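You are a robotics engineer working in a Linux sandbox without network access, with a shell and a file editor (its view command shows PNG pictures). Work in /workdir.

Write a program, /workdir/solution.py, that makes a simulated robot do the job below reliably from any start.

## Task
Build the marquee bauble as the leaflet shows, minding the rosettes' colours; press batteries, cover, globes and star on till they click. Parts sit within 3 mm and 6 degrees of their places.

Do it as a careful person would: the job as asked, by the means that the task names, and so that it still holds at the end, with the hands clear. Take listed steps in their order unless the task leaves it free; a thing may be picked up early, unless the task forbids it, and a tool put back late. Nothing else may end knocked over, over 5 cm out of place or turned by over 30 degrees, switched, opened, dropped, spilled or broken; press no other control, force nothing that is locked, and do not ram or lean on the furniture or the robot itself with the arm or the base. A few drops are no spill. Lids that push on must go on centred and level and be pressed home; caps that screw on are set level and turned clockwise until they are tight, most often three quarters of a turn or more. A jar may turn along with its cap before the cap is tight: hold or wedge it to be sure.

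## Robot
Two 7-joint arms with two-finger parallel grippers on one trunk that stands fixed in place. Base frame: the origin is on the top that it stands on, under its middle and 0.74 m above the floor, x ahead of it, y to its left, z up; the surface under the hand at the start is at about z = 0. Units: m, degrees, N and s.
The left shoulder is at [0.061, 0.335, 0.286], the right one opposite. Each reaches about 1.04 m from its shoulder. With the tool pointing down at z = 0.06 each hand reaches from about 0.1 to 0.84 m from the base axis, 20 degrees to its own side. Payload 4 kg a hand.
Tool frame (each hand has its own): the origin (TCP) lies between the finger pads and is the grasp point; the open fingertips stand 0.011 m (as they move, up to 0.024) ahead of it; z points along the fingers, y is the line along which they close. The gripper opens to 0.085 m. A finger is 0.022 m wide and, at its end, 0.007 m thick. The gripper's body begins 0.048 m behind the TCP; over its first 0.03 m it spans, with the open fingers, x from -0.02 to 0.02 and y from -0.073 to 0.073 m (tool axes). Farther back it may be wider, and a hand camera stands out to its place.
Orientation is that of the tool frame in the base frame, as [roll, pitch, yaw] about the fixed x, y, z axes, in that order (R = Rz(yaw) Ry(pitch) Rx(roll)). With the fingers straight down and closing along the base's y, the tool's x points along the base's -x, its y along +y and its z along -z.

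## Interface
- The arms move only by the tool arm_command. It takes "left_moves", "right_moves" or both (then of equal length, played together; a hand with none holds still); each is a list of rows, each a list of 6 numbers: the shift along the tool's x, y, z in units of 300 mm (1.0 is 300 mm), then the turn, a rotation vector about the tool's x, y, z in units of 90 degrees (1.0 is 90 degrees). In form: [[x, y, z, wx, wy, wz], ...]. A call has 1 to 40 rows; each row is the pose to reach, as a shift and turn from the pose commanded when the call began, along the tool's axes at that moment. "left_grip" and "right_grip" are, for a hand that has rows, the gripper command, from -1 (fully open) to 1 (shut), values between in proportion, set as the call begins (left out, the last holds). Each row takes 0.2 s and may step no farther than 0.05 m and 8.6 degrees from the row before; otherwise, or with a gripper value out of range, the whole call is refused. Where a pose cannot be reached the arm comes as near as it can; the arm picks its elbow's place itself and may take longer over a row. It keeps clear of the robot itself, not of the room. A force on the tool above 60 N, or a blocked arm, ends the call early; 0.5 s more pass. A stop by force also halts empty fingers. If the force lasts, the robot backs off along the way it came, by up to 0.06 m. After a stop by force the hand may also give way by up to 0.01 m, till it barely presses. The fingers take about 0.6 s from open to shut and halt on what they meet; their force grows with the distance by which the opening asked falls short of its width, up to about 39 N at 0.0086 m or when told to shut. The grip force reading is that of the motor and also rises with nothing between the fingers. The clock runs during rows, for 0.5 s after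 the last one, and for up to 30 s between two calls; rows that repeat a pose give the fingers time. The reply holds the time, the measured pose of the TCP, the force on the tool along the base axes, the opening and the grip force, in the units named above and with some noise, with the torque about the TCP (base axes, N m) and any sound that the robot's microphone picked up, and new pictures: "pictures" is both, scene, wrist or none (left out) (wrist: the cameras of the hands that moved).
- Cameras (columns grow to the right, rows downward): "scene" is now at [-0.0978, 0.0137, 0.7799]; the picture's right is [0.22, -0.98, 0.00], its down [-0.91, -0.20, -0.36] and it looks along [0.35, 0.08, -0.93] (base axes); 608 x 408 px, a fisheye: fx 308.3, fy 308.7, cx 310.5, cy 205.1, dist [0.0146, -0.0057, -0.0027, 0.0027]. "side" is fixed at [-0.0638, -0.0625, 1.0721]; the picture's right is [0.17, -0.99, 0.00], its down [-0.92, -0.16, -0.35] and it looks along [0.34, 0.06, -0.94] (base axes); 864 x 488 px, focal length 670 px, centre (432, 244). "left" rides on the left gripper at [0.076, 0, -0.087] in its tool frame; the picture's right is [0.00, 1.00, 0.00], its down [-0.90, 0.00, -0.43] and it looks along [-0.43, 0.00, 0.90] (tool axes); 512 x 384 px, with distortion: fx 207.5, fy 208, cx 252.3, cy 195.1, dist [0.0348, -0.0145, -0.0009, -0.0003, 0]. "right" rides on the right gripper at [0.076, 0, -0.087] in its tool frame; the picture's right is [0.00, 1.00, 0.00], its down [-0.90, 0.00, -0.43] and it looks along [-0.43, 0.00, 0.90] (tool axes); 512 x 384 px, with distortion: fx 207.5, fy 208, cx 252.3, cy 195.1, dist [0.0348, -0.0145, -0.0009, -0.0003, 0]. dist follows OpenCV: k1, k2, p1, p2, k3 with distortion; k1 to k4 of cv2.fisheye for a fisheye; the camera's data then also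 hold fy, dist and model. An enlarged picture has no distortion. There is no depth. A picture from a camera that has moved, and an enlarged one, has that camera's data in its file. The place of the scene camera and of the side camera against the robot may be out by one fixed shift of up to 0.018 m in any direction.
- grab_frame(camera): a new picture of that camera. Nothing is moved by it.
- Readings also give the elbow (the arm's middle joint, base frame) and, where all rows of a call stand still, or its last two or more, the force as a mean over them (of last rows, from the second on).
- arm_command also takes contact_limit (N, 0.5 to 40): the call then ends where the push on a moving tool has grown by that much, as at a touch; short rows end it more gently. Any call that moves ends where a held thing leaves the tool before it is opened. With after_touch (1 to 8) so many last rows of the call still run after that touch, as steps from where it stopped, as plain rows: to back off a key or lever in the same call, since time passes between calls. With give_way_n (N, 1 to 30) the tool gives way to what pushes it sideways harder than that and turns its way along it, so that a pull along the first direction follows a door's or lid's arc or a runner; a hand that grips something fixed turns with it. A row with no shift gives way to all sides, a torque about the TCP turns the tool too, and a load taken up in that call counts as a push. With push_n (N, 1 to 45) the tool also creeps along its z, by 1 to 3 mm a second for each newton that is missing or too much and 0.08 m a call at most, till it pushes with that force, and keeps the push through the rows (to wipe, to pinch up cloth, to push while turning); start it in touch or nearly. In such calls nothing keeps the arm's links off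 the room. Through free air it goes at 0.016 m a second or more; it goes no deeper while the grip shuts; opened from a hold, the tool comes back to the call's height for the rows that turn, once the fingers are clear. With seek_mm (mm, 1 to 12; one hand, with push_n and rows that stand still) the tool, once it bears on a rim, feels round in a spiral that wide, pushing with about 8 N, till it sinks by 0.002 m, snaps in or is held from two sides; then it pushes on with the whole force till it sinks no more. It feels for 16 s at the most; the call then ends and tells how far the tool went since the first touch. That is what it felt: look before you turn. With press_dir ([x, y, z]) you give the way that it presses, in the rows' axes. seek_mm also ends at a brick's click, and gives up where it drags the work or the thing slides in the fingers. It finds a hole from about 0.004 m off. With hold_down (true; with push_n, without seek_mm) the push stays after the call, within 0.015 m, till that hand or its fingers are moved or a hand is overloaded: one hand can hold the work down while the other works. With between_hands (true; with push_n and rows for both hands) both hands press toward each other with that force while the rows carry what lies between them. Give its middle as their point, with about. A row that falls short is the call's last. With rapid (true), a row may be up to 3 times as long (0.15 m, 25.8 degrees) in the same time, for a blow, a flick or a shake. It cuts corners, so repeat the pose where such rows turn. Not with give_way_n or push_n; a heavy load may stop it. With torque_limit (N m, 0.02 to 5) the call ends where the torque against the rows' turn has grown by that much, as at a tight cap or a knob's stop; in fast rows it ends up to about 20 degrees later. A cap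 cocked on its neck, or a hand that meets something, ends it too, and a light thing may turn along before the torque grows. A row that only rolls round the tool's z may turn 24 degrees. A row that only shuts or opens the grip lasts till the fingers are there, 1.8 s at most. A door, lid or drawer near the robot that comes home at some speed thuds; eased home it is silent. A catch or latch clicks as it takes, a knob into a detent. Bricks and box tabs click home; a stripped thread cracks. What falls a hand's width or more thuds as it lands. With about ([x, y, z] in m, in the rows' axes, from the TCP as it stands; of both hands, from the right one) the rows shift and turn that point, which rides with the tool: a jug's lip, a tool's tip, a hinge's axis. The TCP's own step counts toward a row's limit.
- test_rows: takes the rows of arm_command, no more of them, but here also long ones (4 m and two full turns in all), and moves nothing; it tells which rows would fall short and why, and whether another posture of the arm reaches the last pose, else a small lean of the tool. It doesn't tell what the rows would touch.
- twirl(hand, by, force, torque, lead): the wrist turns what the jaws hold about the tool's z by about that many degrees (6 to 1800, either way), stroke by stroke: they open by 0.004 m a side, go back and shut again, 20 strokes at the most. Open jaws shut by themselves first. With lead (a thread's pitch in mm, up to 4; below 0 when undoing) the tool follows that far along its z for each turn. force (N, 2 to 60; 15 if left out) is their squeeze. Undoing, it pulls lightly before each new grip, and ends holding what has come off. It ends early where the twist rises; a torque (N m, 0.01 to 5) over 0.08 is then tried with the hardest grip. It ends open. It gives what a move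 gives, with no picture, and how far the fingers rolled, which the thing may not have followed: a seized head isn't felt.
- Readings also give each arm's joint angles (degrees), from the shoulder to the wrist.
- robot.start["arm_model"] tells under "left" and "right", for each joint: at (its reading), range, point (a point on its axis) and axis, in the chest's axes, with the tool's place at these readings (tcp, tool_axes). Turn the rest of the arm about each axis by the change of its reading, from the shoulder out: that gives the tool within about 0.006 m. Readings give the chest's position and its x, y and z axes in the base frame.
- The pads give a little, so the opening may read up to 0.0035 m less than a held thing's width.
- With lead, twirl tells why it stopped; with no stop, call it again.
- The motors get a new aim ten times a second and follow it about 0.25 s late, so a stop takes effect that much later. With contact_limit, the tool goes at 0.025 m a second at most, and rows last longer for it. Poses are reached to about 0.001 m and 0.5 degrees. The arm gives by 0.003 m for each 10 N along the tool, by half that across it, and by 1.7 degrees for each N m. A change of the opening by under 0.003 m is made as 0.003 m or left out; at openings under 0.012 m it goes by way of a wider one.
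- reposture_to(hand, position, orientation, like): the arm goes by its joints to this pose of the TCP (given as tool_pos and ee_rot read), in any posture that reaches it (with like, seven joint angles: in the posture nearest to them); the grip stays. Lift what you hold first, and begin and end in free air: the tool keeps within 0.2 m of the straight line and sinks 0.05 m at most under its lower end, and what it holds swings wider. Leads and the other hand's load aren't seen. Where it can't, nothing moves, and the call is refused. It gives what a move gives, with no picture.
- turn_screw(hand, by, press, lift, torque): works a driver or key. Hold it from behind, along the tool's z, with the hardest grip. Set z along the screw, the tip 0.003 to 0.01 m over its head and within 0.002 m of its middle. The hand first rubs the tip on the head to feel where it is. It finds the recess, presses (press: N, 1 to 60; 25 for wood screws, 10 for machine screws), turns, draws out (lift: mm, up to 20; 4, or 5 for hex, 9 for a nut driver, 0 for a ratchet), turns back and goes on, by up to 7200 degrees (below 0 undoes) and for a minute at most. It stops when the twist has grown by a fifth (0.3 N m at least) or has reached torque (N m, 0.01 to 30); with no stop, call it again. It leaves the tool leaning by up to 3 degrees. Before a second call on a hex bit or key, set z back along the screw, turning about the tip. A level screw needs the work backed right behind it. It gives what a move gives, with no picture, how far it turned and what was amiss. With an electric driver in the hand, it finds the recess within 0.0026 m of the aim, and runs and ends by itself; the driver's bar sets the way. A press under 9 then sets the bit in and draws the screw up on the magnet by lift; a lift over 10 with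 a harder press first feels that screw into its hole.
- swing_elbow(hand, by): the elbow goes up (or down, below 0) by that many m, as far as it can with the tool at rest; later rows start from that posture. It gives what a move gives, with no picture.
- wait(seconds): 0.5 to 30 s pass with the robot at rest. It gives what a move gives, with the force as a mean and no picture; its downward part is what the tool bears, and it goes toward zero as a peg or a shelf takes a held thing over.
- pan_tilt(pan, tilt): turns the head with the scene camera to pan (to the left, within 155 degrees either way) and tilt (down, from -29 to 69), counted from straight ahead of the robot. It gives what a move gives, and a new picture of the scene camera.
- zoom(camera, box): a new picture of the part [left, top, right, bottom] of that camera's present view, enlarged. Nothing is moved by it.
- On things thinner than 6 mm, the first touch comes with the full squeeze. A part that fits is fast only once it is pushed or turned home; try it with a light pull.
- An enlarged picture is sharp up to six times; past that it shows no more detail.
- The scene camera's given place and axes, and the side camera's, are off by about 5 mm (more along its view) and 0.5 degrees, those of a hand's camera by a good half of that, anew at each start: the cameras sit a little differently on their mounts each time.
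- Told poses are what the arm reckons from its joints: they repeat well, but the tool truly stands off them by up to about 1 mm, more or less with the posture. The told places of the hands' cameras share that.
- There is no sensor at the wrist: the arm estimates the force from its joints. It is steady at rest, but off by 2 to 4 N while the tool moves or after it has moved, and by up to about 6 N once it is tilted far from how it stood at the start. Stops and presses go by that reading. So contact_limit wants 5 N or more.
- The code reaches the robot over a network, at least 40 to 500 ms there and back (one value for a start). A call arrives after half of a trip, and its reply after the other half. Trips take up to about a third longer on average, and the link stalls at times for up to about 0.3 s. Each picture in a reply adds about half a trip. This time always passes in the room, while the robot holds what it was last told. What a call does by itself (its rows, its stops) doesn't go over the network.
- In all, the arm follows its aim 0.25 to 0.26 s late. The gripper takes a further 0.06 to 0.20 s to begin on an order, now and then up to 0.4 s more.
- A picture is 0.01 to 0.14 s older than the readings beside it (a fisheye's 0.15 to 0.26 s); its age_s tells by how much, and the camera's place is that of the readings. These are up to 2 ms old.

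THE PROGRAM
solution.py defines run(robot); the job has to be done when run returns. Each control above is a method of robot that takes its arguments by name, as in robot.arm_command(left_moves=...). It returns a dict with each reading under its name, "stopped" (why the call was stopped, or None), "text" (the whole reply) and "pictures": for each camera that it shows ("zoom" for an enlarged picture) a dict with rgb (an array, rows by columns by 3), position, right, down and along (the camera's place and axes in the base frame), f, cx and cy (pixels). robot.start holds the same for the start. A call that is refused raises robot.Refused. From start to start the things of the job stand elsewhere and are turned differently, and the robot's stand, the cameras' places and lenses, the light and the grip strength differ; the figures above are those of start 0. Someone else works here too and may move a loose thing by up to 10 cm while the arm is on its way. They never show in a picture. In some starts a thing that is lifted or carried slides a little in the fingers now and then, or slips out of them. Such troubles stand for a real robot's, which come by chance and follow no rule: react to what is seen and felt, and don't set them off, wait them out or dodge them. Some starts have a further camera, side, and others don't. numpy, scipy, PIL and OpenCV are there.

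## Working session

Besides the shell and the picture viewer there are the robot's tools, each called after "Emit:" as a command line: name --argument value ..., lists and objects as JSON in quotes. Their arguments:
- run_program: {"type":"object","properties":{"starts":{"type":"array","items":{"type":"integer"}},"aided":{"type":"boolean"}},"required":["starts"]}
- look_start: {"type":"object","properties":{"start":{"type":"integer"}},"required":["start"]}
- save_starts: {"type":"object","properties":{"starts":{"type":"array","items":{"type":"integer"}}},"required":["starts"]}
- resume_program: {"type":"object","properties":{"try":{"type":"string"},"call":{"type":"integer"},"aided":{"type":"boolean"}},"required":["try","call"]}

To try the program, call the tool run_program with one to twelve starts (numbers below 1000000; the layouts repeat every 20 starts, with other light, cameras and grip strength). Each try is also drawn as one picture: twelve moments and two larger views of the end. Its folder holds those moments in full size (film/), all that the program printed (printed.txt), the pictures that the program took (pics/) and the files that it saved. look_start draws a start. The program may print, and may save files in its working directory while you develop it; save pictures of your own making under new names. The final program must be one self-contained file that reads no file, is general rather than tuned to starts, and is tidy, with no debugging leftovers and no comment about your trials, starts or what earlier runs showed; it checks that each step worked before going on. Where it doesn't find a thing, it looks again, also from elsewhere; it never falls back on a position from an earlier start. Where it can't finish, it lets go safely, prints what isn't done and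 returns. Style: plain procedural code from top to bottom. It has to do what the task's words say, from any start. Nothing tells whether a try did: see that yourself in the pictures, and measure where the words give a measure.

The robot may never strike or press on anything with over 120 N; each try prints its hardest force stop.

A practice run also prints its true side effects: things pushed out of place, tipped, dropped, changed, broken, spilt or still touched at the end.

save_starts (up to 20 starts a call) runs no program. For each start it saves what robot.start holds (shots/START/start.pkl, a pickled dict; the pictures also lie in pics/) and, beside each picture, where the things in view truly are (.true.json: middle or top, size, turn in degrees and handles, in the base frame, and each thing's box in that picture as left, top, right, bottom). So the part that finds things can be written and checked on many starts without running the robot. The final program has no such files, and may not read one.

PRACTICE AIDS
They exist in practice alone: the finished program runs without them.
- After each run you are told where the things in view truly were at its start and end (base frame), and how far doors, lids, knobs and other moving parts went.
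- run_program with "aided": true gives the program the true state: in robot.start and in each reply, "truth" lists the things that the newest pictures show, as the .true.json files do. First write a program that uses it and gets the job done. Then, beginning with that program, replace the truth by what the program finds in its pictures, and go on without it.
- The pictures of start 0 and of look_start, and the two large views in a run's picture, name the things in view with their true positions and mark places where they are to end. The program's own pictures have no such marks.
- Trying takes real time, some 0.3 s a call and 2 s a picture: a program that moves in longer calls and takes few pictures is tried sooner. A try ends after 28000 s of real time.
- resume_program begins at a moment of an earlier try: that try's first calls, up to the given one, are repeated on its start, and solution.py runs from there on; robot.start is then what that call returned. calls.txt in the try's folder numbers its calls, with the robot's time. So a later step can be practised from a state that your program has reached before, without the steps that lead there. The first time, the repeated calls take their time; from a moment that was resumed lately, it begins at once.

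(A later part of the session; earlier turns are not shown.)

```bash
cd /workdir/my; cat src/f_*.py src/g_*.py
```

```text
# ---------------------------------------------------------------- fitting shapes to pictures

def nudged(pose, change, axes=np.eye(3)):
    """The pose shifted (mm) and turned (degrees) about its own origin, along the given axes."""
    return frame(pose[:3, 3] + axes @ change[:3] * MM, turn(axes @ change[3:]) @ pose[:3, :3])


def eye(picture, change=None):
    """The true pose of a picture's camera."""
    change = lens.get(picture["camera"], np.zeros(6)) if change is None else change
    return nudged(frame(picture["position"], camera_axes(picture)), change, picture["tool"][:3, :3])


def project(picture, camera_pose, points):
    local = (points - camera_pose[:3, 3]) @ camera_pose[:3, :3]
    return picture["f"] * local[..., :2] / np.maximum(local[..., 2:], 0.01) + [picture["cx"], picture["cy"]]


def on_plane(picture, camera_pose, pixels, height):
    rays = np.insert((pixels - [picture["cx"], picture["cy"]]) / picture["f"], 2, 1.0, axis=-1) @ camera_pose[:3, :3].T
    return camera_pose[:3, 3] + rays * (height - camera_pose[2, 3]) / rays[..., 2:]


def tinted(picture, weights):
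    """How strongly each pixel answers to a tint's weights."""
    if weights not in picture:
        rgb = cv2.GaussianBlur(picture["rgb"].astype(np.float32), (0, 0), 0.8) + 12
        total = rgb.sum(axis=2)
        picture[weights] = 0.25 * np.tanh(rgb @ np.float32(weights[:3]) / total / 0.25) + weights[3] * np.log(total)
    return picture[weights]


def sample(image, pixels):
    return map_coordinates(image, [pixels[..., 1], pixels[..., 0]], order=1, mode="nearest")


def hull_of(pixels):
    """The outline of a convex piece: its corners' numbers, the corners, and the sides' lengths and outward normals."""
    scaled = (pixels - pixels[0]) / np.ptp(pixels, axis=0).max()
    order = cv2.convexHull(scaled.astype(np.float32), returnPoints=False)[:, 0]
    order = order[np.linalg.norm(np.roll(scaled[order], -1, axis=0) - scaled[order], axis=1) > 1e-4]
    sides = np.roll(pixels[order], -1, axis=0) - pixels[order]
    lengths = np.linalg.norm(sides, axis=1)
    return order, pixels[order], lengths, sides[:, ::-1] * [1, -1] / lengths[:, None]


def within(hull, pixels, margin=0.0):
    _, corners, _, normals = hull
    return (pixels @ normals.T - (corners * normals).sum(axis=1)).max(axis=1) < margin


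def outline(picture, shape, pose, clipped=True):
    """Points along the shape's visible outline: in its own frame, their normals in the picture, and their tints."""
    camera_pose = eye(picture)
    scale = picture["f"] * MM / np.linalg.norm(pose[:3, 3] - camera_pose[:3, 3])
    hulls = [hull_of(project(picture, camera_pose, apply(pose, corners))) for _, corners in shape]
    blinds = [hull_of(project(picture, camera_pose, corners)) for corners in picture["blinds"] if clipped]
    found = []
    for number, ((tint, corners), (order, _, lengths, normals)) in enumerate(zip(shape, hulls)):
        marks = np.append(0.0, np.cumsum(lengths))
        places = np.arange(0.5, marks[-1], max(2.0, 1.2 * scale))
        points = np.column_stack([np.interp(places, marks, row) for row in corners[np.append(order, order[0])].T])
        normals = normals[np.searchsorted(marks, places) - 1]
        pixels = project(picture, camera_pose, apply(pose, points))
        shown = np.full(len(points), tint is not None)
        for other, hull in enumerate(hulls):
            if other > number or (other < number and shape[other][0] == tint):
                shown &= ~within(hull, pixels + 0.7 * scale * normals)
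        for hull in blinds:
            shown &= ~within(hull, pixels, 1.5 * scale)
        if clipped:
            shown &= np.all((pixels > 3) & (pixels < np.array(picture["rgb"].shape[1::-1]) - 4), axis=1)
        found.append((points[shown], normals[shown], np.full(shown.sum(), str(tint))))
    return [np.concatenate(column) for column in zip(*found)] + [scale]


def edges(picture, shape, pose, span):
    """Seeks the edge within span millimetres of each outline point."""
    points, normals, tints, scale = outline(picture, shape, pose)
    pixels = project(picture, eye(picture), apply(pose, points))
    reach = int(max(span * scale, 2.0)) + 2
    steps = np.arange(-reach, reach + 1.0)
    offsets, strengths = np.zeros(len(points)), np.zeros(len(points))
    for tint in np.unique(tints):
        chosen = tints == tint
        across = pixels[chosen, None] + steps[:, None] * normals[chosen, None]
        along = normals[chosen, None, ::-1] * [1, -1]
        profiles = np.mean([[sample(tinted(picture, weights), across + side * along) for weights in TINTS[tint]]
                            for side in (-1.5, 0, 1.5)], axis=0)
        fall = (profiles[..., :-2] - profiles[..., 2:]).max(axis=0)
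        before, here, after = fall[:, :-2], fall[:, 1:-1], fall[:, 2:]
        merit = np.where((here >= before) & (here > after), here, 0) * np.exp(-(steps[2:-2] / reach) ** 2)
        best = np.arange(len(merit)), merit.argmax(axis=1)
        bend = np.minimum(before[best] - 2 * here[best] + after[best], -1e-9)
        offsets[chosen] = steps[2:-2][best[1]] + np.clip((before[best] - after[best]) / (2 * bend), -0.5, 0.5)
        strengths[chosen] = merit[best]
    return {"points": points, "normals": normals, "pixels": pixels + offsets[:, None] * normals, "scale": scale,
            "offsets": offsets, "weights": np.clip(strengths / 0.03, 0, 1)}


def misfit(change, pictures, found, start, slack, axes, span):
    """What fit makes small: the edges' distances from the outline, and the change against its slack."""
    pose, gaps = nudged(start, change[:6], axes), []
    for picture, edge in zip(pictures, found):
        camera_pose = eye(picture, change[6:] if len(change) > 6 else None)
        gap = ((project(picture, camera_pose, apply(pose, edge["points"])) - edge["pixels"]) * edge["normals"]).sum(1)
        soft = max(span / 4, 0.5 / edge["scale"])
        gap = soft * np.sign(gap) * np.sqrt(np.log1p((gap / edge["scale"] / soft) ** 2))
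        gaps.append(min(2.5 * edge["scale"], 12.0) * gap * np.sqrt(edge["weights"] / max(len(gap), 40)))
    return np.concatenate(gaps + [np.arcsinh(change / slack)])


def agreement(picture, shape, pose):
    """The share of the shape's outline that the picture bears out."""
    edge = edges(picture, shape, pose, 2.5)
    whole = len(outline(picture, shape, pose, clipped=False)[0])
    near = np.abs(edge["offsets"]) < 0.5 * edge["scale"] + 0.6
    return (near * edge["weights"]).sum() / max(len(near), 0.3 * whole, 1)


def best_of(fits):
    return max(fits, key=lambda one: one[1])


def fit(pictures, shape, start, slack, axes=np.eye(3), spans=(4, 2.5, 1.5, 0.8, 0.8)):
    """The pose near start that fits the pictures best, and how well. slack tells how far it may be expected to
    shift and turn along the axes; with six more values, the camera's correction is found as well."""
    change, pose = np.append(np.zeros(6), lens.get(pictures[0]["camera"], np.zeros(6)))[:len(slack)], start
    for span in spans:
        found = [edges(picture, shape, pose, span) for picture in pictures]
        change = least_squares(misfit, change, method="lm", xtol=1e-4,
                               args=(pictures, found, start, np.array(slack, float), axes, span)).x
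        pose = nudged(start, change[:6], axes)
        if len(change) > 6:
            lens[pictures[0]["camera"]] = change[6:]
    return pose, np.mean([agreement(picture, shape, pose) for picture in pictures])


# ---------------------------------------------------------------- finding things in a picture

def size_of(name):
    return max(np.linalg.norm(corners, axis=1).max() for _, corners in SHAPES[name])


def resting(name, point, yaw):
    return frame(point, turn(UP * yaw) @ turn([0, RESTS[name][1], 0]))


def face_up(name, pose):
    """For an upturned star, the pose of an upright one with the same outline."""
    return pose @ OVERTURNED if name == "star" and pose[2, 2] < 0 else pose


def facing(vectors, tint):
    """Edge directions as complex numbers; for the tint "white", both ways of an edge are the same."""
    return vectors * np.exp(1j * np.angle(vectors)) if tint == "white" else vectors


def ways_to_lie(name, askew):
    """The axes with which a thing may lie."""
    leans = [lean * level(angle) for lean in PROPPED[name] for angle in range(0, 360, 30)] if askew else []
    yaws = np.arange(0, max(RESTS[name][2], 1), 18 if leans else 12)
    return [leaning(lean) @ resting(name, UP, yaw)[:3, :3] for lean in [np.zeros(2)] + leans for yaw in yaws]


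def hunches(picture, name, middle, reach, variant, ways):
    """Rough poses within reach of the middle where the picture's edges resemble the thing's outline."""
    camera_pose, shape, cell = eye(picture), SHAPES[name], min(size_of(name) / 15, 5 * MM)
    distance = np.linalg.norm(middle - camera_pose[:3, 3])
    half, rim = int(min(reach, distance / 8) / cell) + 1, int(1.8 * size_of(name) / cell)
    steps = np.arange(-half - rim, half + rim + 1) * cell
    grid = np.stack(np.meshgrid(steps, steps, [0.0], indexing="ij"), axis=-1)[:, :, 0]
    blur = 0.7 * cell * picture["f"] / distance
    images = {tint: cv2.GaussianBlur(tinted(picture, TINTS[tint][variant]), (0, 0), blur) for tint, _ in shape}
    count, found = int(reach / (2 * half * cell) + 0.45), []
    for offset in np.ndindex(2 * count + 1, 2 * count + 1):
        centre = middle + np.append(np.array(offset) - count, 0) * 2 * half * cell
        pixels = project(picture, camera_pose, centre + grid)
        shown = np.all((pixels > 1) & (pixels < np.array(picture["rgb"].shape[1::-1]) - 2), axis=-1)
        if not shown[rim:-rim, rim:-rim].any():
            continue
        spectra = {}
        for tint, image in images.items():
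            rise_x, rise_y = np.gradient(sample(image, pixels))
            slope = -(rise_x + 1j * rise_y) * shown
            spectra[tint] = np.fft.fft2(facing(slope, tint) / (np.abs(slope) + 0.012))
        scores = []
        for axes in ways:
            pose = frame(centre, axes)
            points, normals, tints, _ = outline(picture, shape, pose, clipped=False)
            marks = project(picture, camera_pose, apply(pose, points))
            here, on = (on_plane(picture, camera_pose, marks + part * normals[:, ::-1] * [1, -1], centre[2]) - centre
                        for part in (0, 1))
            outward = unit(on - here) @ [-1j, 1, 0]
            cells = np.round(here[:, :2] / cell).astype(int)
            total = 0
            for tint, spectrum in spectra.items():
                pattern = np.zeros(spectrum.shape, complex)
                np.add.at(pattern, tuple(cells[tints == tint].T), facing(outward[tints == tint], tint))
                total = total + spectrum * np.conj(np.fft.fft2(pattern))
            scores.append(np.fft.ifft2(total).real / len(points))
        best = np.max(scores, axis=0)
        peaks = (best == maximum_filter(best, 9)) & (best > 0.22)
        for row, column in np.argwhere(peaks[rim:-rim, rim:-rim]) + rim:
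            axes = ways[np.argmax([score[row, column] for score in scores])]
            found.append((best[row, column], frame(centre + grid[row, column], axes)))
    return found


def looks_like(picture, name, pose):
    """Whether what lies inside the outline has the thing's colour, and for a globe its smooth brightness."""
    ring = np.array([level(angle) for angle in range(0, 360, 10)])
    if name == "globe":
        inside = apply(pose, UP * 4 * MM) + 6.5 * MM * ring @ eye(picture)[:3, :3].T
    else:
        inside = apply(pose, ring * INSIDE[name] * MM)
    pixels = project(picture, eye(picture), inside)
    rgb = np.column_stack([sample(picture["rgb"][..., number], pixels) + 12.0 for number in range(3)])
    total = rgb.sum(axis=1)
    glare = (rgb[:, 0] > 255) & (name == "star")
    gap = np.percentile(np.abs(rgb / total[:, None] - COLOURS[name]).max(axis=1) * ~glare, 70)
    if name != "globe":
        return gap < 0.11
    rough = np.median(np.abs(np.log(total / (np.roll(total, 2) + np.roll(total, -2)) * 2)))
    bright = np.median(total) / np.percentile(picture["rgb"][::8, ::8].sum(axis=2) + 36, 80)
    return gap < 0.05 and rough < 0.025 and bright > 0.68


def out_of_question(picture, name, point):
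    """Whether what shows at this point is the leaflet, the robot, or a thing that has been built in already."""
    camera = eye(picture)[:3, 3]
    near, far = apply(np.linalg.inv(site["leaflet"]), [camera, point]) / MM
    before, behind = (x - LEAFLET_AHEAD - LEAFLET_SLOPE * z for x, _, z in (near, far))
    _, y, z = near + (far - near) * before / (before - behind)
    if (behind > before and z > 0 and abs(y) < LEAFLET_HALF + 10) or np.linalg.norm(point[:2]) < TRUNK_RADIUS:
        return True
    others = [((site["tray"] @ seat)[:3, 3], 0.012) for other, seat in placed if other == name]
    if name == "globe" and picture["camera"] == "scene":
        others += [(place, ARM_RADIUS) for hand in HANDS for end in (SHOULDER[hand] * [1, 1, 0], latest[hand + "_elbow"])
                   for place in np.linspace(SHOULDER[hand], end, 12)]
    return any(np.linalg.norm(np.cross(place - camera, unit(point - camera))) < radius for place, radius in others)


def could_be(picture, name, pose):
    return name == "tray" or (looks_like(picture, name, pose) and not out_of_question(picture, name, pose[:3, 3]))


def sightings(picture, name, middle, reach, most, askew=False):
    """The likeliest poses of such things in the picture, each with a score and the agreement of its outline."""
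    found, variants, ways = [], range(2 if name == "star" else 1), ways_to_lie(name, askew)
    rough = [entry for variant in variants for entry in hunches(picture, name, middle, reach, variant, ways)]
    for score, pose in sorted(rough, key=lambda entry: -entry[0]):
        if len(found) == most:
            break
        if could_be(picture, name, pose):
            spans = (8, 5, 3, 1.5, 1) if size_of(name) > 0.04 else (4, 2.5, 1.5, 1)
            pose, quality = fit([picture], SHAPES[name], pose, SLACK[name], spans=spans)
            found.append((score * quality, quality, pose))
    return sorted(found, key=lambda entry: -entry[0])
```

```bash
cd /workdir/my; cat src/h_*.py src/i_*.py
```

```text
# ---------------------------------------------------------------- planning

def obstacles():
    """What stands around, as upright prisms: outline, top, middle and radius."""
    things = [(name, site["tray"] @ seat) for name, seat in placed]
    things += [(name, pose) for name in loose for score, pose in loose[name] if score > SURE_SCORE]
    pieces = [apply(site["mat"], MAT)] + [apply(site["tray"], corners) for corners in tray_solids()] + bumps
    pieces += [apply(pose, corners) for name, pose in things for _, corners in SHAPES[name]]
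    middles = [corners[:, :2].mean(axis=0) for corners in pieces]
    return [(hull_of(corners[:, :2]), corners[:, 2].max(), middle, np.linalg.norm(corners[:, :2] - middle, axis=1).max())
            for corners, middle in zip(pieces, middles)]


@functools.cache
def hand_points(width):
    grids = []
    for corners in hand_blocks(width):
        ranges = zip(corners.min(axis=0), corners.max(axis=0))
        grids.append(np.meshgrid(*[np.linspace(low, high, int(min((high - low) / 0.007, 7)) + 2) for low, high in ranges]))
    return np.concatenate([np.stack(grid, axis=-1).reshape(-1, 3) for grid in grids])


def clearance(pose, width, around):
    """The hand's least gap to anything, in millimetres, up to ROOMY. Heights are known well, so they count fourfold."""
    points = apply(pose, hand_points(width))
    x, y, z = apply(np.linalg.inv(site["leaflet"]), points).T / MM
    leaflet = np.max([0.87 * (LEAFLET_AHEAD + LEAFLET_SLOPE * z - x), np.abs(y) - LEAFLET_HALF, z - LEAFLET_TOP], axis=0)
    gap = min(ROOMY, 4 * z.min(), leaflet.min() - 5, WALL_AHEAD - x.max() - 5)
    points = points[z < 70]
    for (_, corners, _, normals), top, middle, radius in around:
        near = points[(points[:, 2] < top + ROOMY * MM / 4) & (np.hypot(*(points[:, :2] - middle).T) < radius + ROOMY * MM)]
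        if len(near):
            aside = (near[:, :2] @ normals.T - (corners * normals).sum(axis=1)).max(axis=1)
            gap = min(gap, np.maximum(aside, 4 * (near[:, 2] - top)).min() / MM)
    return gap


def effort(hand, pose):
    """The cost of taking this hand to the pose: a wrist near its stop or folded back, much turning, a long way."""
    lean, angle = lean_of(-pose[:3, 2]), twist(hand, pose)
    turning = abs(angle - twist(hand, aim[hand])) + np.linalg.norm(lean - lean_of(-aim[hand][:3, 2]))
    folded = lean @ unit((SHOULDER[hand] - pose[:3, 3])[:2])
    return (max(0.0, abs(angle) - 135) / 2 + max(0.0, folded - 10) / 2 + turning / 60 + min(turning, 20) / 10
            + 10 * np.linalg.norm((pose - aim[hand])[:3, 3]) + 80 * max(0.0, -SIDE[hand] * pose[1, 3] - 0.1))


def ranked(options, least):
    """The options (cost, hand, pose, width, ...) that are within reach and clear of things, the best first."""
    around = obstacles()
    queue = [(cost + effort(hand, pose), number, False)
             for number, (cost, hand, pose, *_) in enumerate(options) if within_reach(hand, pose)]
    heapq.heapify(queue)
    while queue:
        cost, number, rated = heapq.heappop(queue)
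        if rated:
            yield options[number]
        elif (gap := clearance(*options[number][2:4], around)) > least:
            heapq.heappush(queue, (cost + ROOMY - gap, number, True))


def among(hand, pose, known):
    """Whether much the same pose of this hand is in the list."""
    return any(hand == other and np.abs((pose - one) * [1, 1, 1, 6]).max() < 0.2 for other, one in known)


def choose(robot, options, least=4.0):
    """The best of the options that the arm can get to, if need be from its usual posture; or None."""
    for afresh in (False, True):
        refused = []
        for option in itertools.islice(ranked(options, least), 300):
            _, hand, pose, *_ = option
            if among(hand, pose, refused + shunned):
                continue
            make_room(robot, hand)
            if afresh and hand not in dict(refused):
                park(robot, hand, afresh)
            if can_follow(robot, hand, route(hand, raised(pose)) + [pose]):
                return option
            refused.append((hand, pose))
        if not refused:
            break
    return None


def tilt_of(pose):
    return np.linalg.norm(lean_of(pose[:3, 2]))


def lies_flat(name, pose):
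    return name == "globe" and tilt_of(pose) > 25


def rolled_upright(pose, up):
    """The pose rolled about its x axis till its z axis is as near to up as it gets."""
    side = unit(np.cross(up, pose[:3, 0]))
    return frame(pose[:3, 3], np.column_stack([pose[:3, 0], side, np.cross(pose[:3, 0], side)]))


def ways_to_hold_lying(pose):
    """For a globe on its side: best from its crown, so that it can be stood up; else anyhow, also end to end."""
    crown, middle = heading(pose[:3, 2]), pose[:3, 3]
    for side, spin, roll in itertools.product((0, 180, 20, -20, 160, 200), (0, -6, 6, -12, 12), range(-45, 36, 4)):
        lean = tilt_of(pose) + roll
        cost = abs(lean - 52) / 3 if side == 0 and lean <= STANDING_LEAN else 40 + abs(roll) / 3 + abs(wrap(side, 180)) / 2
        axes = turn(pose[:3, 2] * spin) @ tool_axes(crown + side) @ turn([0, roll, 0])
        yield cost + abs(spin) / 2, axes, middle, GRIPS["globe"][1]
    for side, roll in itertools.product((90, 270, 75, 105, 255, 285), range(-45, 46, 5)):
        axes = tool_axes(crown + side) @ turn([0, roll, 0])
        yield 48 + abs(roll) / 3 + abs(wrap(side - 90, 180)) / 2, axes, middle - 0.0035 * level(crown), GLOBE_LENGTH + 1


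def ways_to_hold(name, pose):
    """Costs, the tool's axes, and the points and widths at which the thing can be taken."""
    point, width, _, _, sides, most = GRIPS[name]
    spins = (0, -5, 5, -10, 10) if name == "battery" else (0,)
    copies = range(0, 360, 72) if name == "star" else (0,)
    if name == "battery":
        pose = rolled_upright(pose, UP)
    elif sides is ROUND:
        pose = frame(pose[:3, 3], leaning(lean_of(pose[:3, 2])))
    for copy, side, spin, roll in itertools.product(copies, sides, spins, range(-most, most + 1, 5)):
        base = pose @ spun(copy)
        axes = base[:3, :3] @ turn([spin, 0, 0]) @ tool_axes(side) @ turn([0, roll, 0])
        yield abs(roll) + abs(spin) / 2, axes, apply(base, np.array(point) * MM), width


def plan_grasp(robot, name, pose):
    """The hand, the tool's pose and the opening with which to take the thing, and its width there; or None."""
    ways, depths = ways_to_hold_lying(pose) if lies_flat(name, pose) else ways_to_hold(name, pose), GRIPS[name][3]
    options = []
    for (cost, axes, point, width), depth in itertools.product(ways, depths):
        tool = frame(point - (fingertip(width * MM) - depth * MM) * axes[:, 2], axes)
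        options += [(cost + 2 * (depths[0] - depth) + (14 - room) / 2, hand, tool, (width + room) * MM, width)
                    for hand in HANDS for room in (14, 7)]
    best = choose(robot, options, least=1.0) or choose(robot, options, least=-4.0)
    return best and best[1:]


# ---------------------------------------------------------------- looking around

def note(name, score, pose):
    """Remembers where a thing lies, in place of what was known about that spot."""
    apart = 1.3 * size_of(name)
    others = [entry for entry in loose.get(name, []) if np.linalg.norm((entry[1] - pose)[:2, 3]) > apart]
    loose[name] = sorted(others + [(score, pose)], key=lambda entry: -entry[0])


def lying_at(name, point):
    """The point at the height that such a thing has when it lies there: on the mat, the table or in the tray."""
    ground = 0 if within(hull_of(apply(site["mat"], MAT)[:, :2]), point[None, :2])[0] else -6
    if np.linalg.norm(point[:2] - site["tray"][:2, 3]) < 0.095:
        ground = 21 if "insert" in dict(placed) else 3
    return np.append(point[:2], (RESTS[name][0] + ground) * MM)


def plausible(name, pose):
    return abs(pose[2, 3] - lying_at(name, pose[:3, 3])[2]) < 0.026


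def note_all(name, views, reach, most):
    """Notes such things around the middles of these pictures, at the height that they have where they lie."""
    found = [(score, picture, pose) for picture, middle in views for score, quality, pose
             in sightings(picture, name, middle + UP * (RESTS[name][0] - 3) * MM, reach, most) if quality > 0.35]
    for score, picture, pose in sorted(found, key=lambda entry: entry[0]):
        pixel, height = project(picture, eye(picture), pose[:3, 3]), lying_at(name, pose[:3, 3])[2]
        note(name, score, frame(on_plane(picture, eye(picture), pixel, height), pose[:3, :3]))


def scene_pictures(robot):
    """Three overlapping views of the table with the arms out of the way, each with its middle."""
    for hand in HANDS:
        park(robot, hand)
    middles = [np.array([0.35, y, 0.0]) for y in (0.0, 0.36, -0.36)]
    corners = [(x, y, 0.01) for x in (-0.29, 0.29) for y in (-0.22, 0.22)]
    return [(zoom_on(robot, "scene", middle + corners, 0.02), middle) for middle in middles]


def free_spots(picture):
    """Places on the mat where there is nothing but mat."""
    cell = 2.0
    xs, ys = np.arange(-115, 175, cell), np.arange(-260, 260, cell)
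    points = apply(site["mat"], np.stack(np.meshgrid(xs, ys, [6.0], indexing="ij"), axis=-1)[:, :, 0] * MM)
    pixels = project(picture, eye(picture), points).astype(np.float32)
    rgb = cv2.medianBlur(cv2.remap(picture["rgb"], pixels[..., 0], pixels[..., 1], cv2.INTER_LINEAR), 3) + 12.0
    ratio = np.log(rgb / np.median(rgb, axis=(0, 1)))
    bare = (np.ptp(ratio, axis=2) < 0.2) & (np.abs(ratio.mean(axis=2) + 0.1) < 0.4)
    room = cv2.distanceTransform(np.pad(bare, 1).astype(np.uint8), cv2.DIST_L2, 5)[1:-1, 1:-1] * cell
    room += np.linspace(0, 0.01, room.size).reshape(room.shape)
    return list(points[(room == maximum_filter(room, 13)) & (room > 24)])


def leaflet_pose(picture):
    """The mat's pose, shifted sideways to where the lines between the leaflet's panels show."""
    heights, ys = np.meshgrid(np.arange(15, 65), np.arange(-290, 291), indexing="ij")
    points = apply(site["mat"], np.stack([LEAFLET_AHEAD + LEAFLET_SLOPE * heights, ys, heights], axis=-1) * MM)
    light = sample(tinted(picture, TINTS["light"][0]), project(picture, eye(picture), points))
    darker = np.minimum(np.roll(light, 4, axis=1), np.roll(light, -4, axis=1)) - light
    lines = np.percentile(maximum_filter(darker, (1, 5)), 30, axis=0)
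    shift = max(range(-70, 71), key=lambda y: np.interp(np.add(LEAFLET_LINES, y), ys[0], lines).sum())
    return site["mat"] @ frame([0, shift * MM, 0])


def survey(robot, names):
    """Notes anew where the scene camera sees these things."""
    views = scene_pictures(robot)
    site["spots"], site["leaflet"] = free_spots(views[0][0]), leaflet_pose(views[0][0])
    for name in names:
        loose[name] = []
        note_all(name, views, 0.3, 10 if name == "globe" else 3)


def sweep(robot, names):
    """Looks the table over for these things with the hands' cameras."""
    for x, y in itertools.product((0.44, 0.22), (0.5, 0.3, 0.1, -0.1, -0.3, -0.5)):
        middle = np.array([x, y, 0.0])
        options = [(np.hypot(*lean) / 3, hand, looking_at(middle, 0.28, yaw, lean), FULL_OPENING)
                   for hand in HANDS for yaw in range(0, 360, 45) for lean in ((0, 0), (20, 0))]
        best = choose(robot, options)
        if best and travel(robot, best[1], best[2], FULL_OPENING):
            picture = zoom_on(robot, best[1], middle, 0.16)
            for name in names:
                note_all(name, [(picture, middle)], 0.14, 4)


def stands(pose):
    """Whether a globe's ball is too high up for the globe to be lying on its side."""
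    return pose[2, 3] > lying_at("globe", pose[:3, 3])[2] + 3.5 * MM


def refit_globe(pictures, pose):
    """A globe stands on its neck or lies on its side: its height tells which, and its outline where the neck points."""
    best = fit(pictures, SHAPES["globe"], pose, SLACK["globe"])
    if best[1] < 0.93 or not lies_flat("globe", best[0]):
        starts = [resting("globe", best[0][:3, 3], yaw) for yaw in range(0, 360, 30)]
        best = best_of(fit(pictures, SHAPES["globe"], start, SLACK["globe"], spans=(4, 2, 0.8)) for start in starts)
    upright = fit(pictures, SHAPES["globe"], frame(best[0][:3, 3]), (9, 9, 6, 0.01, 0.01, 0.01), spans=(2.5, 1.5, 0.8))
    return upright if stands(upright[0]) and upright[1] > best[1] - 0.03 else best


def refit(pictures, name, pose):
    """The best fit of the thing near the pose; if it fits badly, also as it would lie propped up on something."""
    if name == "globe":
        return refit_globe(pictures, pose)
    pose = face_up(name, pose)
    best = fit(pictures, SHAPES[name], pose, SLACK[name])
    for lean, angle in itertools.product((15, 35, 60), range(0, 360, 45)):
        if best[1] < 0.78:
            start = frame(pose[:3, 3], leaning(lean * level(angle)) @ leaning(lean_of(pose[:3, 2])).T @ pose[:3, :3])
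            other = fit(pictures, SHAPES[name], start, SLACK[name], spans=(5, 3, 1.5, 0.8))
            best = other if other[1] > best[1] + 0.02 else best
    if name == "star" and fit(pictures, SOCKET, best[0], (1, 1, 1, 1, 1, 0.01), spans=(2.5, 1.5, 0.8))[1] > 0.55:
        return best[0] @ OVERTURNED, best[1]
    return best


def inspect(robot, hand, name, guess, reach):
    """A close look for the thing within reach of the guess: its pose and the picture, or None.
    Others of its kind that show up are noted."""
    picture = zoom_on(robot, hand, guess[:3, 3], size_of(name) + reach)
    found = sightings(picture, name, lying_at(name, guess[:3, 3]), reach, 3)
    fits = [refit([picture], name, pose) for _, quality, pose in found if quality > 0.25]
    good = [pose for pose, quality in fits if quality > GOOD_FIT and plausible(name, pose)]
    if not good and could_be(picture, name, guess):
        pose, quality = refit([picture], name, guess)
        good = [pose] if quality > GOOD_FIT and plausible(name, pose) and could_be(picture, name, pose) else []
    good.sort(key=lambda pose: np.linalg.norm((pose - guess)[:2, 3]))
    for pose in good[::-1]:
        note(name, 1.0, pose)
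    if not good:
        return None
    loose[name] = [entry for entry in loose[name] if entry[1] is not good[0]]
    return good[0], picture


def views_of(robot, point, margin):
    """Pictures of a place from up to three sides."""
    pictures, yaws = [], range(0, 360, 30)
    for _ in range(3):
        best = choose(robot, [(0, hand, looking_at(point, 0.25, yaw), FULL_OPENING, yaw)
                              for hand in HANDS for yaw in yaws])
        if best and travel(robot, best[1], best[2], FULL_OPENING):
            pictures.append(zoom_on(robot, best[1], point, margin))
            yaws = [yaw for yaw in yaws if abs(wrap(yaw - best[4])) > 80]
    return pictures


def find_askew(pictures, name, middle, reach):
    """The pose of such a thing that lies at any height and tilt, from pictures from several sides; or None."""
    rough = []
    for picture, height in zip(pictures * 2, (0.016, 0.036, 0.026, 0.036, 0.016)):
        for _, _, pose in sightings(picture, name, np.append(middle[:2], height), reach, 2, askew=True):
            pixel = project(picture, eye(picture), pose[:3, 3])
            starts = [frame(on_plane(picture, eye(picture), pixel, z * MM), pose[:3, :3]) for z in range(6, 55, 7)]
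            rough.append(best_of(fit(pictures, SHAPES[name], start, SLACK[name], spans=(5, 2.5)) for start in starts))
    rough.sort(key=lambda one: -one[1])
    fits = [refit(pictures, name, pose) for pose, _ in rough[:3]]
    fits = [one for one in fits if any(could_be(picture, name, one[0]) for picture in pictures)]
    return best_of([(None, 0.55)] + fits)[0]


def tray_points():
    return np.concatenate([apply(site["tray"], corners) for _, corners in SHAPES["tray"]])


def spot_tray(picture, middle, reach):
    """Finds the tray in a wide picture; False if it is not there."""
    for _, quality, pose in sightings(picture, "tray", middle, reach, 3):
        if quality > 0.3 and np.linalg.norm((pose - site.get("mat", pose))[:3, 3]) < 0.2:
            site["tray"] = pose
            return True
    return False


def find_tray(robot):
    """Finds the tray with the scene camera."""
    return any(spot_tray(picture, middle, 0.3) for picture, middle in scene_pictures(robot))


def look_at_tray(robot, hand, yaw, lean=(0.0, 0.0)):
    """A picture of the whole tray from above, or None."""
    make_room(robot, hand)
    if not travel(robot, hand, looking_at(apply(site["tray"], [0.02, 0, 0.025]), 0.22, yaw, lean)):
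        return None
    return zoom_on(robot, hand, tray_points(), 0.01)


def sight_posts(robot, hand):
    """Finds the tray exactly by its rim, box and posts; gives the picture, or None."""
    picture = look_at_tray(robot, hand, -SIDE[hand] * 110)
    if picture is None or not spot_tray(picture, site["tray"][:3, 3], 0.12):
        return None
    tray, quality = fit([picture], SHAPES["posts"], site["tray"], SLACK["tray"], spans=(5, 3, 1.5, 0.8, 0.8))
    if quality > 0.5:
        site["tray"] = tray
    return picture


def calibrate(robot, hand):
    """Finds how this hand's camera sits, from four views of the posts."""
    lens[hand] = np.zeros(6)
    pictures = [sight_posts(robot, hand), look_at_tray(robot, hand, -SIDE[hand] * 180),
                look_at_tray(robot, hand, -SIDE[hand] * 90, 20 * level(SIDE[hand] * 80)[:2]),
                look_at_tray(robot, hand, -SIDE[hand] * 20)]
    if None in pictures:
        return False
    site["tray"], quality = fit(pictures, SHAPES["posts"], site["tray"], SLACK["tray"] + LENS_SLACK,
                                spans=(7, 5, 3, 1.5, 0.8, 0.8))
    return quality > 0.55


def get_bearings(robot):
    """Finds the tray and calibrates the cameras on it."""
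    turn_head(robot, 0, 62)
    if not find_tray(robot):
        return False
    seen = site["mat"] = site["tray"]
    if not all(calibrate(robot, hand) or calibrate(robot, hand) for hand in HANDS):
        return False
    lens["scene"] = np.append((site["tray"] - seen)[:2, 3] / MM, np.zeros(4))
    site["mat"] = site["tray"]
    return True
```

```bash
cd /workdir/my; cat src/j_*.py; cat mk.sh; cat x_drop.py
```

```text
# ---------------------------------------------------------------- taking things

def first_view(robot, hand, ready, width):
    """A pose beside the one from which the hand closes in, for a look from another side."""
    around = obstacles()
    for shift in ((-0.05, 0, -0.03), (0, 0.05, -0.03), (0, -0.05, -0.03), (0.04, 0, -0.04)):
        pose = raised(ready @ frame(shift))
        if within_reach(hand, pose) and clearance(pose, width, around) > 5 and can_follow(robot, hand, route(hand, pose)):
            return pose
    return raised(ready)


def close_in(robot, name, pose, known):
    """Brings a hand in line with the thing, looking as it goes. Gives the grasp and the thing's pose, or None."""
    earlier, checked = [], False
    for _ in range(9):
        plan = plan_grasp(robot, name, pose) or plan_grasp(robot, name, shifted(pose, UP * 2 * MM))
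        if plan is None:
            return None
        hand, grasp, spread, _ = plan
        ready = grasp @ frame([0, 0, -STAND_OFF])
        distance, angle = off_by(hand, ready)
        if checked and distance < 0.02 and angle < 17:
            return plan, pose
        there = distance < 0.09 and angle < 30
        there = there or travel(robot, hand, raised(ready) if known else first_view(robot, hand, ready, spread), spread)
        if not there or (known and not move(robot, hand, ready, spread)):
            shunned.append((hand, grasp))
            continue
        if known and name == "cover" and pose[2, 3] > 0.03:     # on its box, against which it does not show
            return plan, pose
        if known:
            picture = zoom_on(robot, hand, pose[:3, 3], size_of(name) + 0.012)
            seen, _ = refit(earlier + [picture], name, pose)
            if agreement(picture, SHAPES[name], seen) > GOOD_FIT and plausible(name, seen):
                earlier, pose, checked = [picture], seen, True
                continue
        found = inspect(robot, hand, name, pose, 0.04) or inspect(robot, hand, name, pose, 0.13)
        if found is None:
            return None
        pose, earlier, known, checked = found[0], [found[1]], True, False
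    return None


def holding():
    hand, squeeze = held["hand"], GRIPS[held["name"]][2]
    return latest[hand + "_grasp_force"] > 4 and -min(squeeze - 0.5, 4.5) < opening(hand) / MM - held["width"] < 3


def note_bump(hand):
    """Remembers that something lies under one of the fingertips."""
    for corners in finger_blocks(opening(hand))[::3]:
        tip = apply(measured(hand), corners)
        tip[:, 2] = tip[:, 2].min()
        bumps.append(tip)


def pick_up(robot, name, pose, known):
    """Takes the thing that lies at or near this pose and lifts it; False if that did not work."""
    bumps.clear()
    shunned.clear()
    for _ in range(3):
        found = close_in(robot, name, pose, known)
        if found is None:
            return False
        (hand, grasp, spread, width), pose = found
        along, known = grasp[:3, 2], True
        move(robot, hand, shifted(grasp, -0.032 * along), spread)
        home_in(robot, hand, shifted(grasp, -0.02 * along), along)
        if feel(robot, hand, grasp) > 2.5:
            note_bump(hand)
        else:
            tool = measured(hand)
            set_grip(robot, hand, (width - GRIPS[name][2]) * MM)
            centred = shifted(np.linalg.inv(tool) @ pose, [0, -(np.linalg.inv(tool) @ grasp)[1, 3], 0])
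            held.update(name=name, hand=hand, width=width, pose=centred, origin=tool)
            if holding():
                move(robot, hand, shifted(aim[hand], UP * 0.02), step=0.01)
                rise(robot, hand)
            if holding():
                bumps.clear()
                return True
            held.clear()
            set_grip(robot, hand, spread)
        back_off(robot, hand, (grasp - measured(hand))[:3, 3] - STAND_OFF * along)
    return False


def fetch(robot, name):
    """Picks up a thing of this kind, wherever it lies; False if none can be found and taken."""
    for hand in filter(turned_over, HANDS):
        park(robot, hand)
    for search in (None, survey, sweep, survey):
        if search:
            search(robot, [name])
        for _ in range(6):
            if loose.get(name) and (search or loose[name][0][0] > SURE_SCORE):
                score, pose = loose[name].pop(0)
                if pick_up(robot, name, pose, score > 1):
                    return True
    return False


# ---------------------------------------------------------------- putting things down

def let_go(robot, room):
    """Opens the fingers by this many millimetres and gives the pose of what they held."""
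    pose = measured(held["hand"]) @ held["pose"]
    set_grip(robot, held["hand"], (held["width"] + room) * MM)
    held.clear()
    return pose


def lose(robot):
    """Notes that the thing has slipped out, somewhere under where the hand was then."""
    name, pose = held["name"], held.get("lost at", measured(held["hand"])) @ held["pose"]
    let_go(robot, 14.0)
    note(name, 0.99, resting(name, lying_at(name, pose[:3, 3]), heading(pose[:3, 0])))


def put_down(robot, tool):
    """Sets the thing in hand down with the tool at this pose, and notes it as the next one to take."""
    name, hand = held["name"], held["hand"]
    if holding() and travel(robot, hand, raised(tool)) and holding() and move(robot, hand, shifted(tool, UP * 0.014)):
        feel(robot, hand, shifted(tool, -UP * 0.0005))
    if holding():
        note(name, 2.0, let_go(robot, 16.0))
        move(robot, hand, aim[hand] @ frame([0, 0, -0.03]), step=0.015)
    else:
        lose(robot)


def stand_up(robot):
    """Stands the globe in hand on its neck on a free spot. Where the grip doesn't allow that, it lays the globe
    there so that the hand can come at its crown."""
    hand, inside, options = held["hand"], held["pose"], []
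    standing = np.linalg.norm(lean_of(-inside[:3, 2])) < STANDING_LEAN + 3 and inside[0, 2] > 0
    for spot, yaw in itertools.product(site["spots"], range(0, 360, 15)):
        cost = 30 * np.linalg.norm(spot - site["tray"][:3, 3])
        if standing:
            tool = hardest = frame(spot + UP * 0.0195, turn(UP * yaw)) @ np.linalg.inv(inside)
        else:
            tool = frame(spot + UP * 0.0135 - tool_axes(yaw) @ inside[:3, 3], tool_axes(yaw))
            crown = heading((tool @ inside)[:3, 2])
            hardest = frame(spot + UP * 0.0135, tool_axes(crown, 26 * level(crown)[:2])) @ frame([0, 0, -0.017])
            cost += effort(hand, tool)
        if within_reach(hand, tool):
            options.append((cost, hand, hardest, (held["width"] + 16) * MM, tool))
    best = choose(robot, options, least=8.0) or choose(robot, options)
    put_down(robot, best[4] if best else held["origin"])


# ---------------------------------------------------------------- building things in

def marks_of(name, seat):
    """What shows where the seat is: shapes in the tray's frame, each with a point to look at and a margin."""
    box = (SHAPES["tray"], (BOX_AHEAD, 0), 0.07)
    if name == "star":
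        return [box, ([("wood", cylinder(8.75, 21, 39))], (0, 0), 0.03)]
    if name in ("battery", "cover"):
        return [box]
    return [] if name == "insert" else [([("gold", disc(2.2, 34, seat[:2, 3] / MM))], seat[:2, 3] / MM, 0.025)]


def sight_seat(robot, seat):
    """Brings the tray's pose up to date by a close look at the seat, past the thing in hand; False if it isn't there."""
    name, hand = held["name"], held["hand"]
    for shape, place, margin in marks_of(name, seat):
        point, tool = apply(site["tray"], np.append(place, 33) * MM), tool_for(site["tray"] @ seat)
        aside = level(yaw_and_lean(tool)[0]) * (0.065 if name == "cover" else 0.045)
        if not travel(robot, hand, raised(shifted(tool, point - (site["tray"] @ seat)[:3, 3] - aside))):
            return False
        picture = zoom_on(robot, hand, point, margin)
        picture["blinds"] += [apply(measured(hand) @ held["pose"], corners) for _, corners in SHAPES[name]]
        shifts, turning = ((0, -5, 5, -10, 10), 3) if shape is SHAPES["tray"] else ((0, -5, 5), 0.01)
        fits = []
        for shift in sorted(itertools.product(shifts, shifts, [0]), key=np.linalg.norm):
            fits.append(fit([picture], shape, shifted(site["tray"], np.array(shift) * MM),
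                            (4, 4, 0.01, 0.01, 0.01, turning), spans=(3.5, 2.5, 1.5, 0.8)))
            if fits[-1][1] > 0.75:
                break
        tray, quality = best_of(fits)
        if quality < 0.55:
            return False
        site["tray"] = tray
    return True


def sight_held(robot):
    """Measures how the thing sits in the fingers; gives the picture, or None if it doesn't show."""
    name, hand = held["name"], held["hand"]
    tool = measured(hand)
    pose = tool @ held["pose"]
    picture = zoom_on(robot, hand, pose[:3, 3], size_of(name) + 0.012)
    shape, give = (SHAPES[name][:1] + [(None, SHAPES[name][1][1])], 0.01) if name == "globe" else (SHAPES[name], 1)
    best = fit([picture], shape, pose, (1, 0.5, 1.5, 0.5 * give, give, 2 * give), tool[:3, :3])
    for down, tip in itertools.product((0, 4, 8), (0, -12, 12, -30, 30)):
        if best[1] < GOOD_FIT:
            start = nudged(pose, np.array([0, 0, down, 0, tip * give, 0]), tool[:3, :3])
            slack = (4, 0.5, 4, give, 10 * give, 6 * give)
            other = fit([picture], shape, start, slack, tool[:3, :3], spans=(6, 4, 2.5, 1.5, 0.8))
            best = other if other[1] > best[1] + 0.04 else best
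    if best[1] < 0.5:
        return None
    held["pose"] = np.linalg.inv(tool) @ best[0]
    return picture


def read_direction(picture):
    """Turns the frame of the thing in hand, so that it tells where a battery's nub is or how the insert's plaid runs."""
    tool, inside = measured(held["hand"]), held["pose"]
    if held["name"] == "battery":
        inside = inside @ spun(0 if inside[0, 0] > 0 else 180)
        blue = tinted(picture, TINTS["blue"][0])
        nub, body = (np.median(sample(blue, project(picture, eye(picture), apply(tool @ inside, points))))
                     for points in (block((24.5, 25.2), (-1, 0, 1), -1, 1), cylinder(5, 23.9, 24.2)[:, [2, 0, 1]]))
        held["pose"] = inside @ spun(0 if nub < 0.55 * body else 180)
    else:
        xs, ys = np.meshgrid(np.arange(14, 42, 0.5), np.arange(-30, 30, 0.5), indexing="ij")
        ahead = spun(heading(inside[0, :3]))
        points = apply(tool @ inside @ ahead, np.stack([xs, ys, 0 * xs], axis=-1) * MM)
        rise_x, rise_y = np.gradient(sample(tinted(picture, TINTS["light"][0]), project(picture, eye(picture), points)))
        stripes = heading(ahead[:3, 0]) + np.angle(((rise_x + 1j * rise_y) ** 4).sum(), deg=True) / 4
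        held["pose"] = inside @ spun(min((0, 60, 120), key=lambda angle: abs(wrap(stripes - angle - 45, 90))))


def tool_for(goal):
    """The tool's pose that has the thing in hand at the goal."""
    inside = rolled_upright(held["pose"], -UP) if held["name"] == "battery" else held["pose"]
    return goal @ np.linalg.inv(inside)


def choose_seat(robot, seat):
    """Of the ways round in which the thing in hand fits the seat, the best for the hand; or None."""
    name, hand = held["name"], held["hand"]
    if name in ("battery", "insert"):
        picture = sight_held(robot)
        if picture is None:
            return None
        read_direction(picture)
    seats = [seat @ spun(yaw) for yaw in range(0, 360, SEATS[name][3])]
    options = [(0, hand, tool_for(site["tray"] @ one), (held["width"] + 6) * MM, one) for one in seats]
    best = choose(robot, options, least=-100)
    return best and best[4]


def lower_into(robot, seat, offset):
    """Lowers the thing in hand into the seat: True once it rests there, False if it is in the way, None if unseen."""
    name, hand, before = held["name"], held["hand"], len(clicks)
    _, lead, top, _ = SEATS[name]
    if not sight_seat(robot, seat) and not (holding() and find_tray(robot) and sight_seat(robot, seat)):
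        return None
    goal = shifted(site["tray"] @ seat, offset)
    # The cover's edge shows only where the box, which has the same colour, is not behind it.
    above = shifted(tool_for(goal), UP * (lead + 16) * MM) @ frame([0.025 if name == "cover" else 0, 0, 0])
    if not (travel(robot, hand, raised(above)) and holding()):
        return None
    move(robot, hand, above, step=0.02)
    if not holding() or sight_held(robot) is None:
        return None
    home_in(robot, hand, shifted(tool_for(goal), UP * (lead + 4) * MM), -UP)
    feel(robot, hand, shifted(tool_for(goal), -UP * (1 if top is None else 6) * MM), 6.0)
    for coaxing in ({"push_n": 8}, {"push_n": 8, "seek_mm": 2}, None):
        if len(clicks) > before or (measured(hand) - tool_for(goal))[2, 3] < (0.4 * lead + 1) * MM:
            return True
        if coaxing and name in ("globe", "star") and holding():
            play(robot, hand, [aim[hand]] * 5, **coaxing)
    back_off(robot, hand, UP * 0.03)
    return False


def press(robot, hand, top):
    """Presses on a point with both fingertips, harder and harder unless they slide off; True once it has clicked."""
    before = len(clicks)
    touching = frame(top + UP * fingertip(0), tool_axes(yaw_and_lean(aim[hand])[0]))
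    move(robot, hand, shifted(touching, UP * 0.018))
    set_grip(robot, hand, 6 * MM)
    home_in(robot, hand, shifted(touching, UP * 0.006), -UP)
    met = feel(robot, hand, shifted(touching, -UP * 0.01), 6.0) > 3
    for force in (12, 20, 28, 36, 45, 45):
        drift = (measured(hand) - touching)[:3, 3] * [1, 1, 0]
        if met and len(clicks) == before and np.linalg.norm(drift) < 5 * MM:
            play(robot, hand, [shifted(aim[hand], -drift)] * 6, push_n=force)
    back_off(robot, hand, UP * 0.04)
    return len(clicks) > before


def seen_in(robot, hand, name, seat):
    """The thing's pose, if a look shows it lying in its seat; else None."""
    goal = site["tray"] @ seat
    move(robot, hand, raised(shifted(aim[hand], -0.03 * aim[hand][:3, 0])), 0.06)
    pose, quality = refit([zoom_on(robot, hand, goal[:3, 3], size_of(name) + 0.012)], name, goal)
    aside, above = np.linalg.norm((pose - goal)[:2, 3]) / MM, abs((pose - goal)[2, 3]) / MM
    askew = tilt_of(pose) > (20 if name == "star" else 8)
    return pose if quality > 0.55 and above < 4 and aside < 8 and not askew else None


def drive_home(robot, hand, name, seat, pose):
    """Sees that the thing which was let go over its seat lies in it, and presses it if it is one that clicks."""
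    top = SEATS[name][2]
    if name in ("battery", "cover") and press(robot, hand, pose[:3, 3] + UP * top * MM):
        return True
    for _ in range(0 if name == "cover" else 2):
        pose = seen_in(robot, hand, name, seat)
        if pose is None:
            return False
        if top is None or press(robot, hand, pose[:3, 3] + UP * top * MM):
            return True
    return False


def set_in(robot, seat):
    """Puts the thing in hand into its seat; True if it is heard or seen to be home."""
    name, hand, before = held["name"], held["hand"], len(clicks)
    seat, resting_there = choose_seat(robot, seat) if holding() else None, None
    for offset in [np.zeros(3)] + [0.9 * MM * level(angle) for angle in range(0, 360, 90)]:
        resting_there = None if seat is None else lower_into(robot, seat, offset)
        if resting_there is not False or not holding():
            break
    if resting_there is None or (holding() and not resting_there):
        put_down(robot, held["origin"])
        return False
    pose = let_go(robot, 5.0)
    back_off(robot, hand, -0.022 * aim[hand][:3, 2])
    home = (len(clicks) > before and SEATS[name][2] is not None) or drive_home(robot, hand, name, seat, pose)
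    if home:
        placed.append((name, seat))
    else:
        note(name, 2.0 if name == "cover" else 0.99, pose)
    return home


def build_in(robot, name, seat):
    """Fetches a thing of this kind and puts it into the seat; False if that can't be done."""
    for _ in range(12 if name == "globe" else 6):
        if name == "insert":    # once in hand, it hides the posts
            hand = "right" if loose[name] and loose[name][0][1][1, 3] < site["tray"][1, 3] else "left"
            if sight_posts(robot, hand) is None and find_tray(robot):
                sight_posts(robot, hand)
        if not fetch(robot, name):
            return False
        if lies_flat(name, held["origin"] @ held["pose"]):
            stand_up(robot)
        elif set_in(robot, seat):
            return True
    return False


def leaflet_stages():
    """The leaflet's steps in their order: in each, the parts with their seats in the tray's frame."""
    rosettes = ("gold rosette", "green rosette", "red rosette") * 2
    stages = [[("battery", (BOX_AHEAD + slot, 0), -90) for slot in (12.7, -12.7)], [("cover", (BOX_AHEAD, 0), 0)],
              [("insert", (0, 0), 0)], [(name, post, 0) for name, post in zip(rosettes, POSTS)],
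              [("globe", post, 0) for post in POSTS], [("star", (0, 0), 0)]]
    return [[(name, frame(np.append(place, SEATS[name][0]) * MM) @ spun(yaw)) for name, place, yaw in stage]
            for stage in stages]


def build(robot, stages):
    """Works through the stages, taking off the list what is done, till all is done or a step fails."""
    while stages:
        survey(robot, dict.fromkeys(name for stage in stages for name, _ in stage))
        while stages[0]:
            if not build_in(robot, *stages[0][0]):
                return
            stages[0].pop(0)
        stages.pop(0)


def run(robot):
    latest.update(robot.start)
    plains.update(robot.start["pictures"])
    for hand in HANDS:
        aim[hand] = measured(hand)
    stages = leaflet_stages()
    try:
        if get_bearings(robot):
            build(robot, stages)
    except robot.Refused as refusal:
        print(f"The robot refused a move: {refusal}")
    with contextlib.suppress(robot.Refused):
        if held:
            put_down(robot, held["origin"])
        for hand in HANDS:
            park(robot, hand)
    left = [name for stage in stages for name, _ in stage]
    print("Not done: " + ", ".join(left) if left else "The bauble is built.")
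cd /workdir; cat my/src/*.py > solution.py; [ "$1" = final ] || cat my/dev.py $1 >> solution.py; python3 -c "import solution" ; rm -f log.txt; wc -l solution.py

# ======== development only: lets things fall on purpose, to practise the recovery
_rng=[None]; _dropped={}; _sw=swing
_CH={'battery':.5,'cover':.6,'insert':.6,'rosette':.35,'globe':.2,'star':.7}; _MAX={'rosette':2,'globe':2}
def swing(robot,hand,goal,width=None):
    if _rng[0] is None: _rng[0]=np.random.default_rng(int(abs(robot.start['left_tool_pos'][0])*1e5)+int(plains['scene']['rgb'].sum())%9973)
    if held and held['hand']==hand and holding():
        kind=held['name'].split()[-1]; rise(robot,hand); way=route(hand,goal)
        near=np.linalg.norm((goal-site['tray'])[:2,3])<.2
        if near and len(way)>1 and np.linalg.norm((goal-aim[hand])[:3,3])>0.08 and _dropped.get(kind,0)<_MAX.get(kind,1) and _rng[0].random()<_CH[kind]:
            _dropped[kind]=_dropped.get(kind,0)+1; k=int(_rng[0].integers(len(way)//2,len(way)+1))
            follow(robot,hand,way[:k],rapid=True); held['lost at']=measured(hand); L('TESTDROP',held['name'],_ps(measured(hand)))
            follow(robot,hand,(way[k:k+1] or way[-1:]),(held['width']+25)*MM,rapid=True); set_grip(robot,hand,(held['width']-GRIPS[held['name']][2])*MM)
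    return _sw(robot,hand,goal,width)
_bi=build_in
def build_in(robot,name,seat):
    if not _bi(robot,name,seat): L('GAVE UP',name); print('gave up',name)
    return True
```

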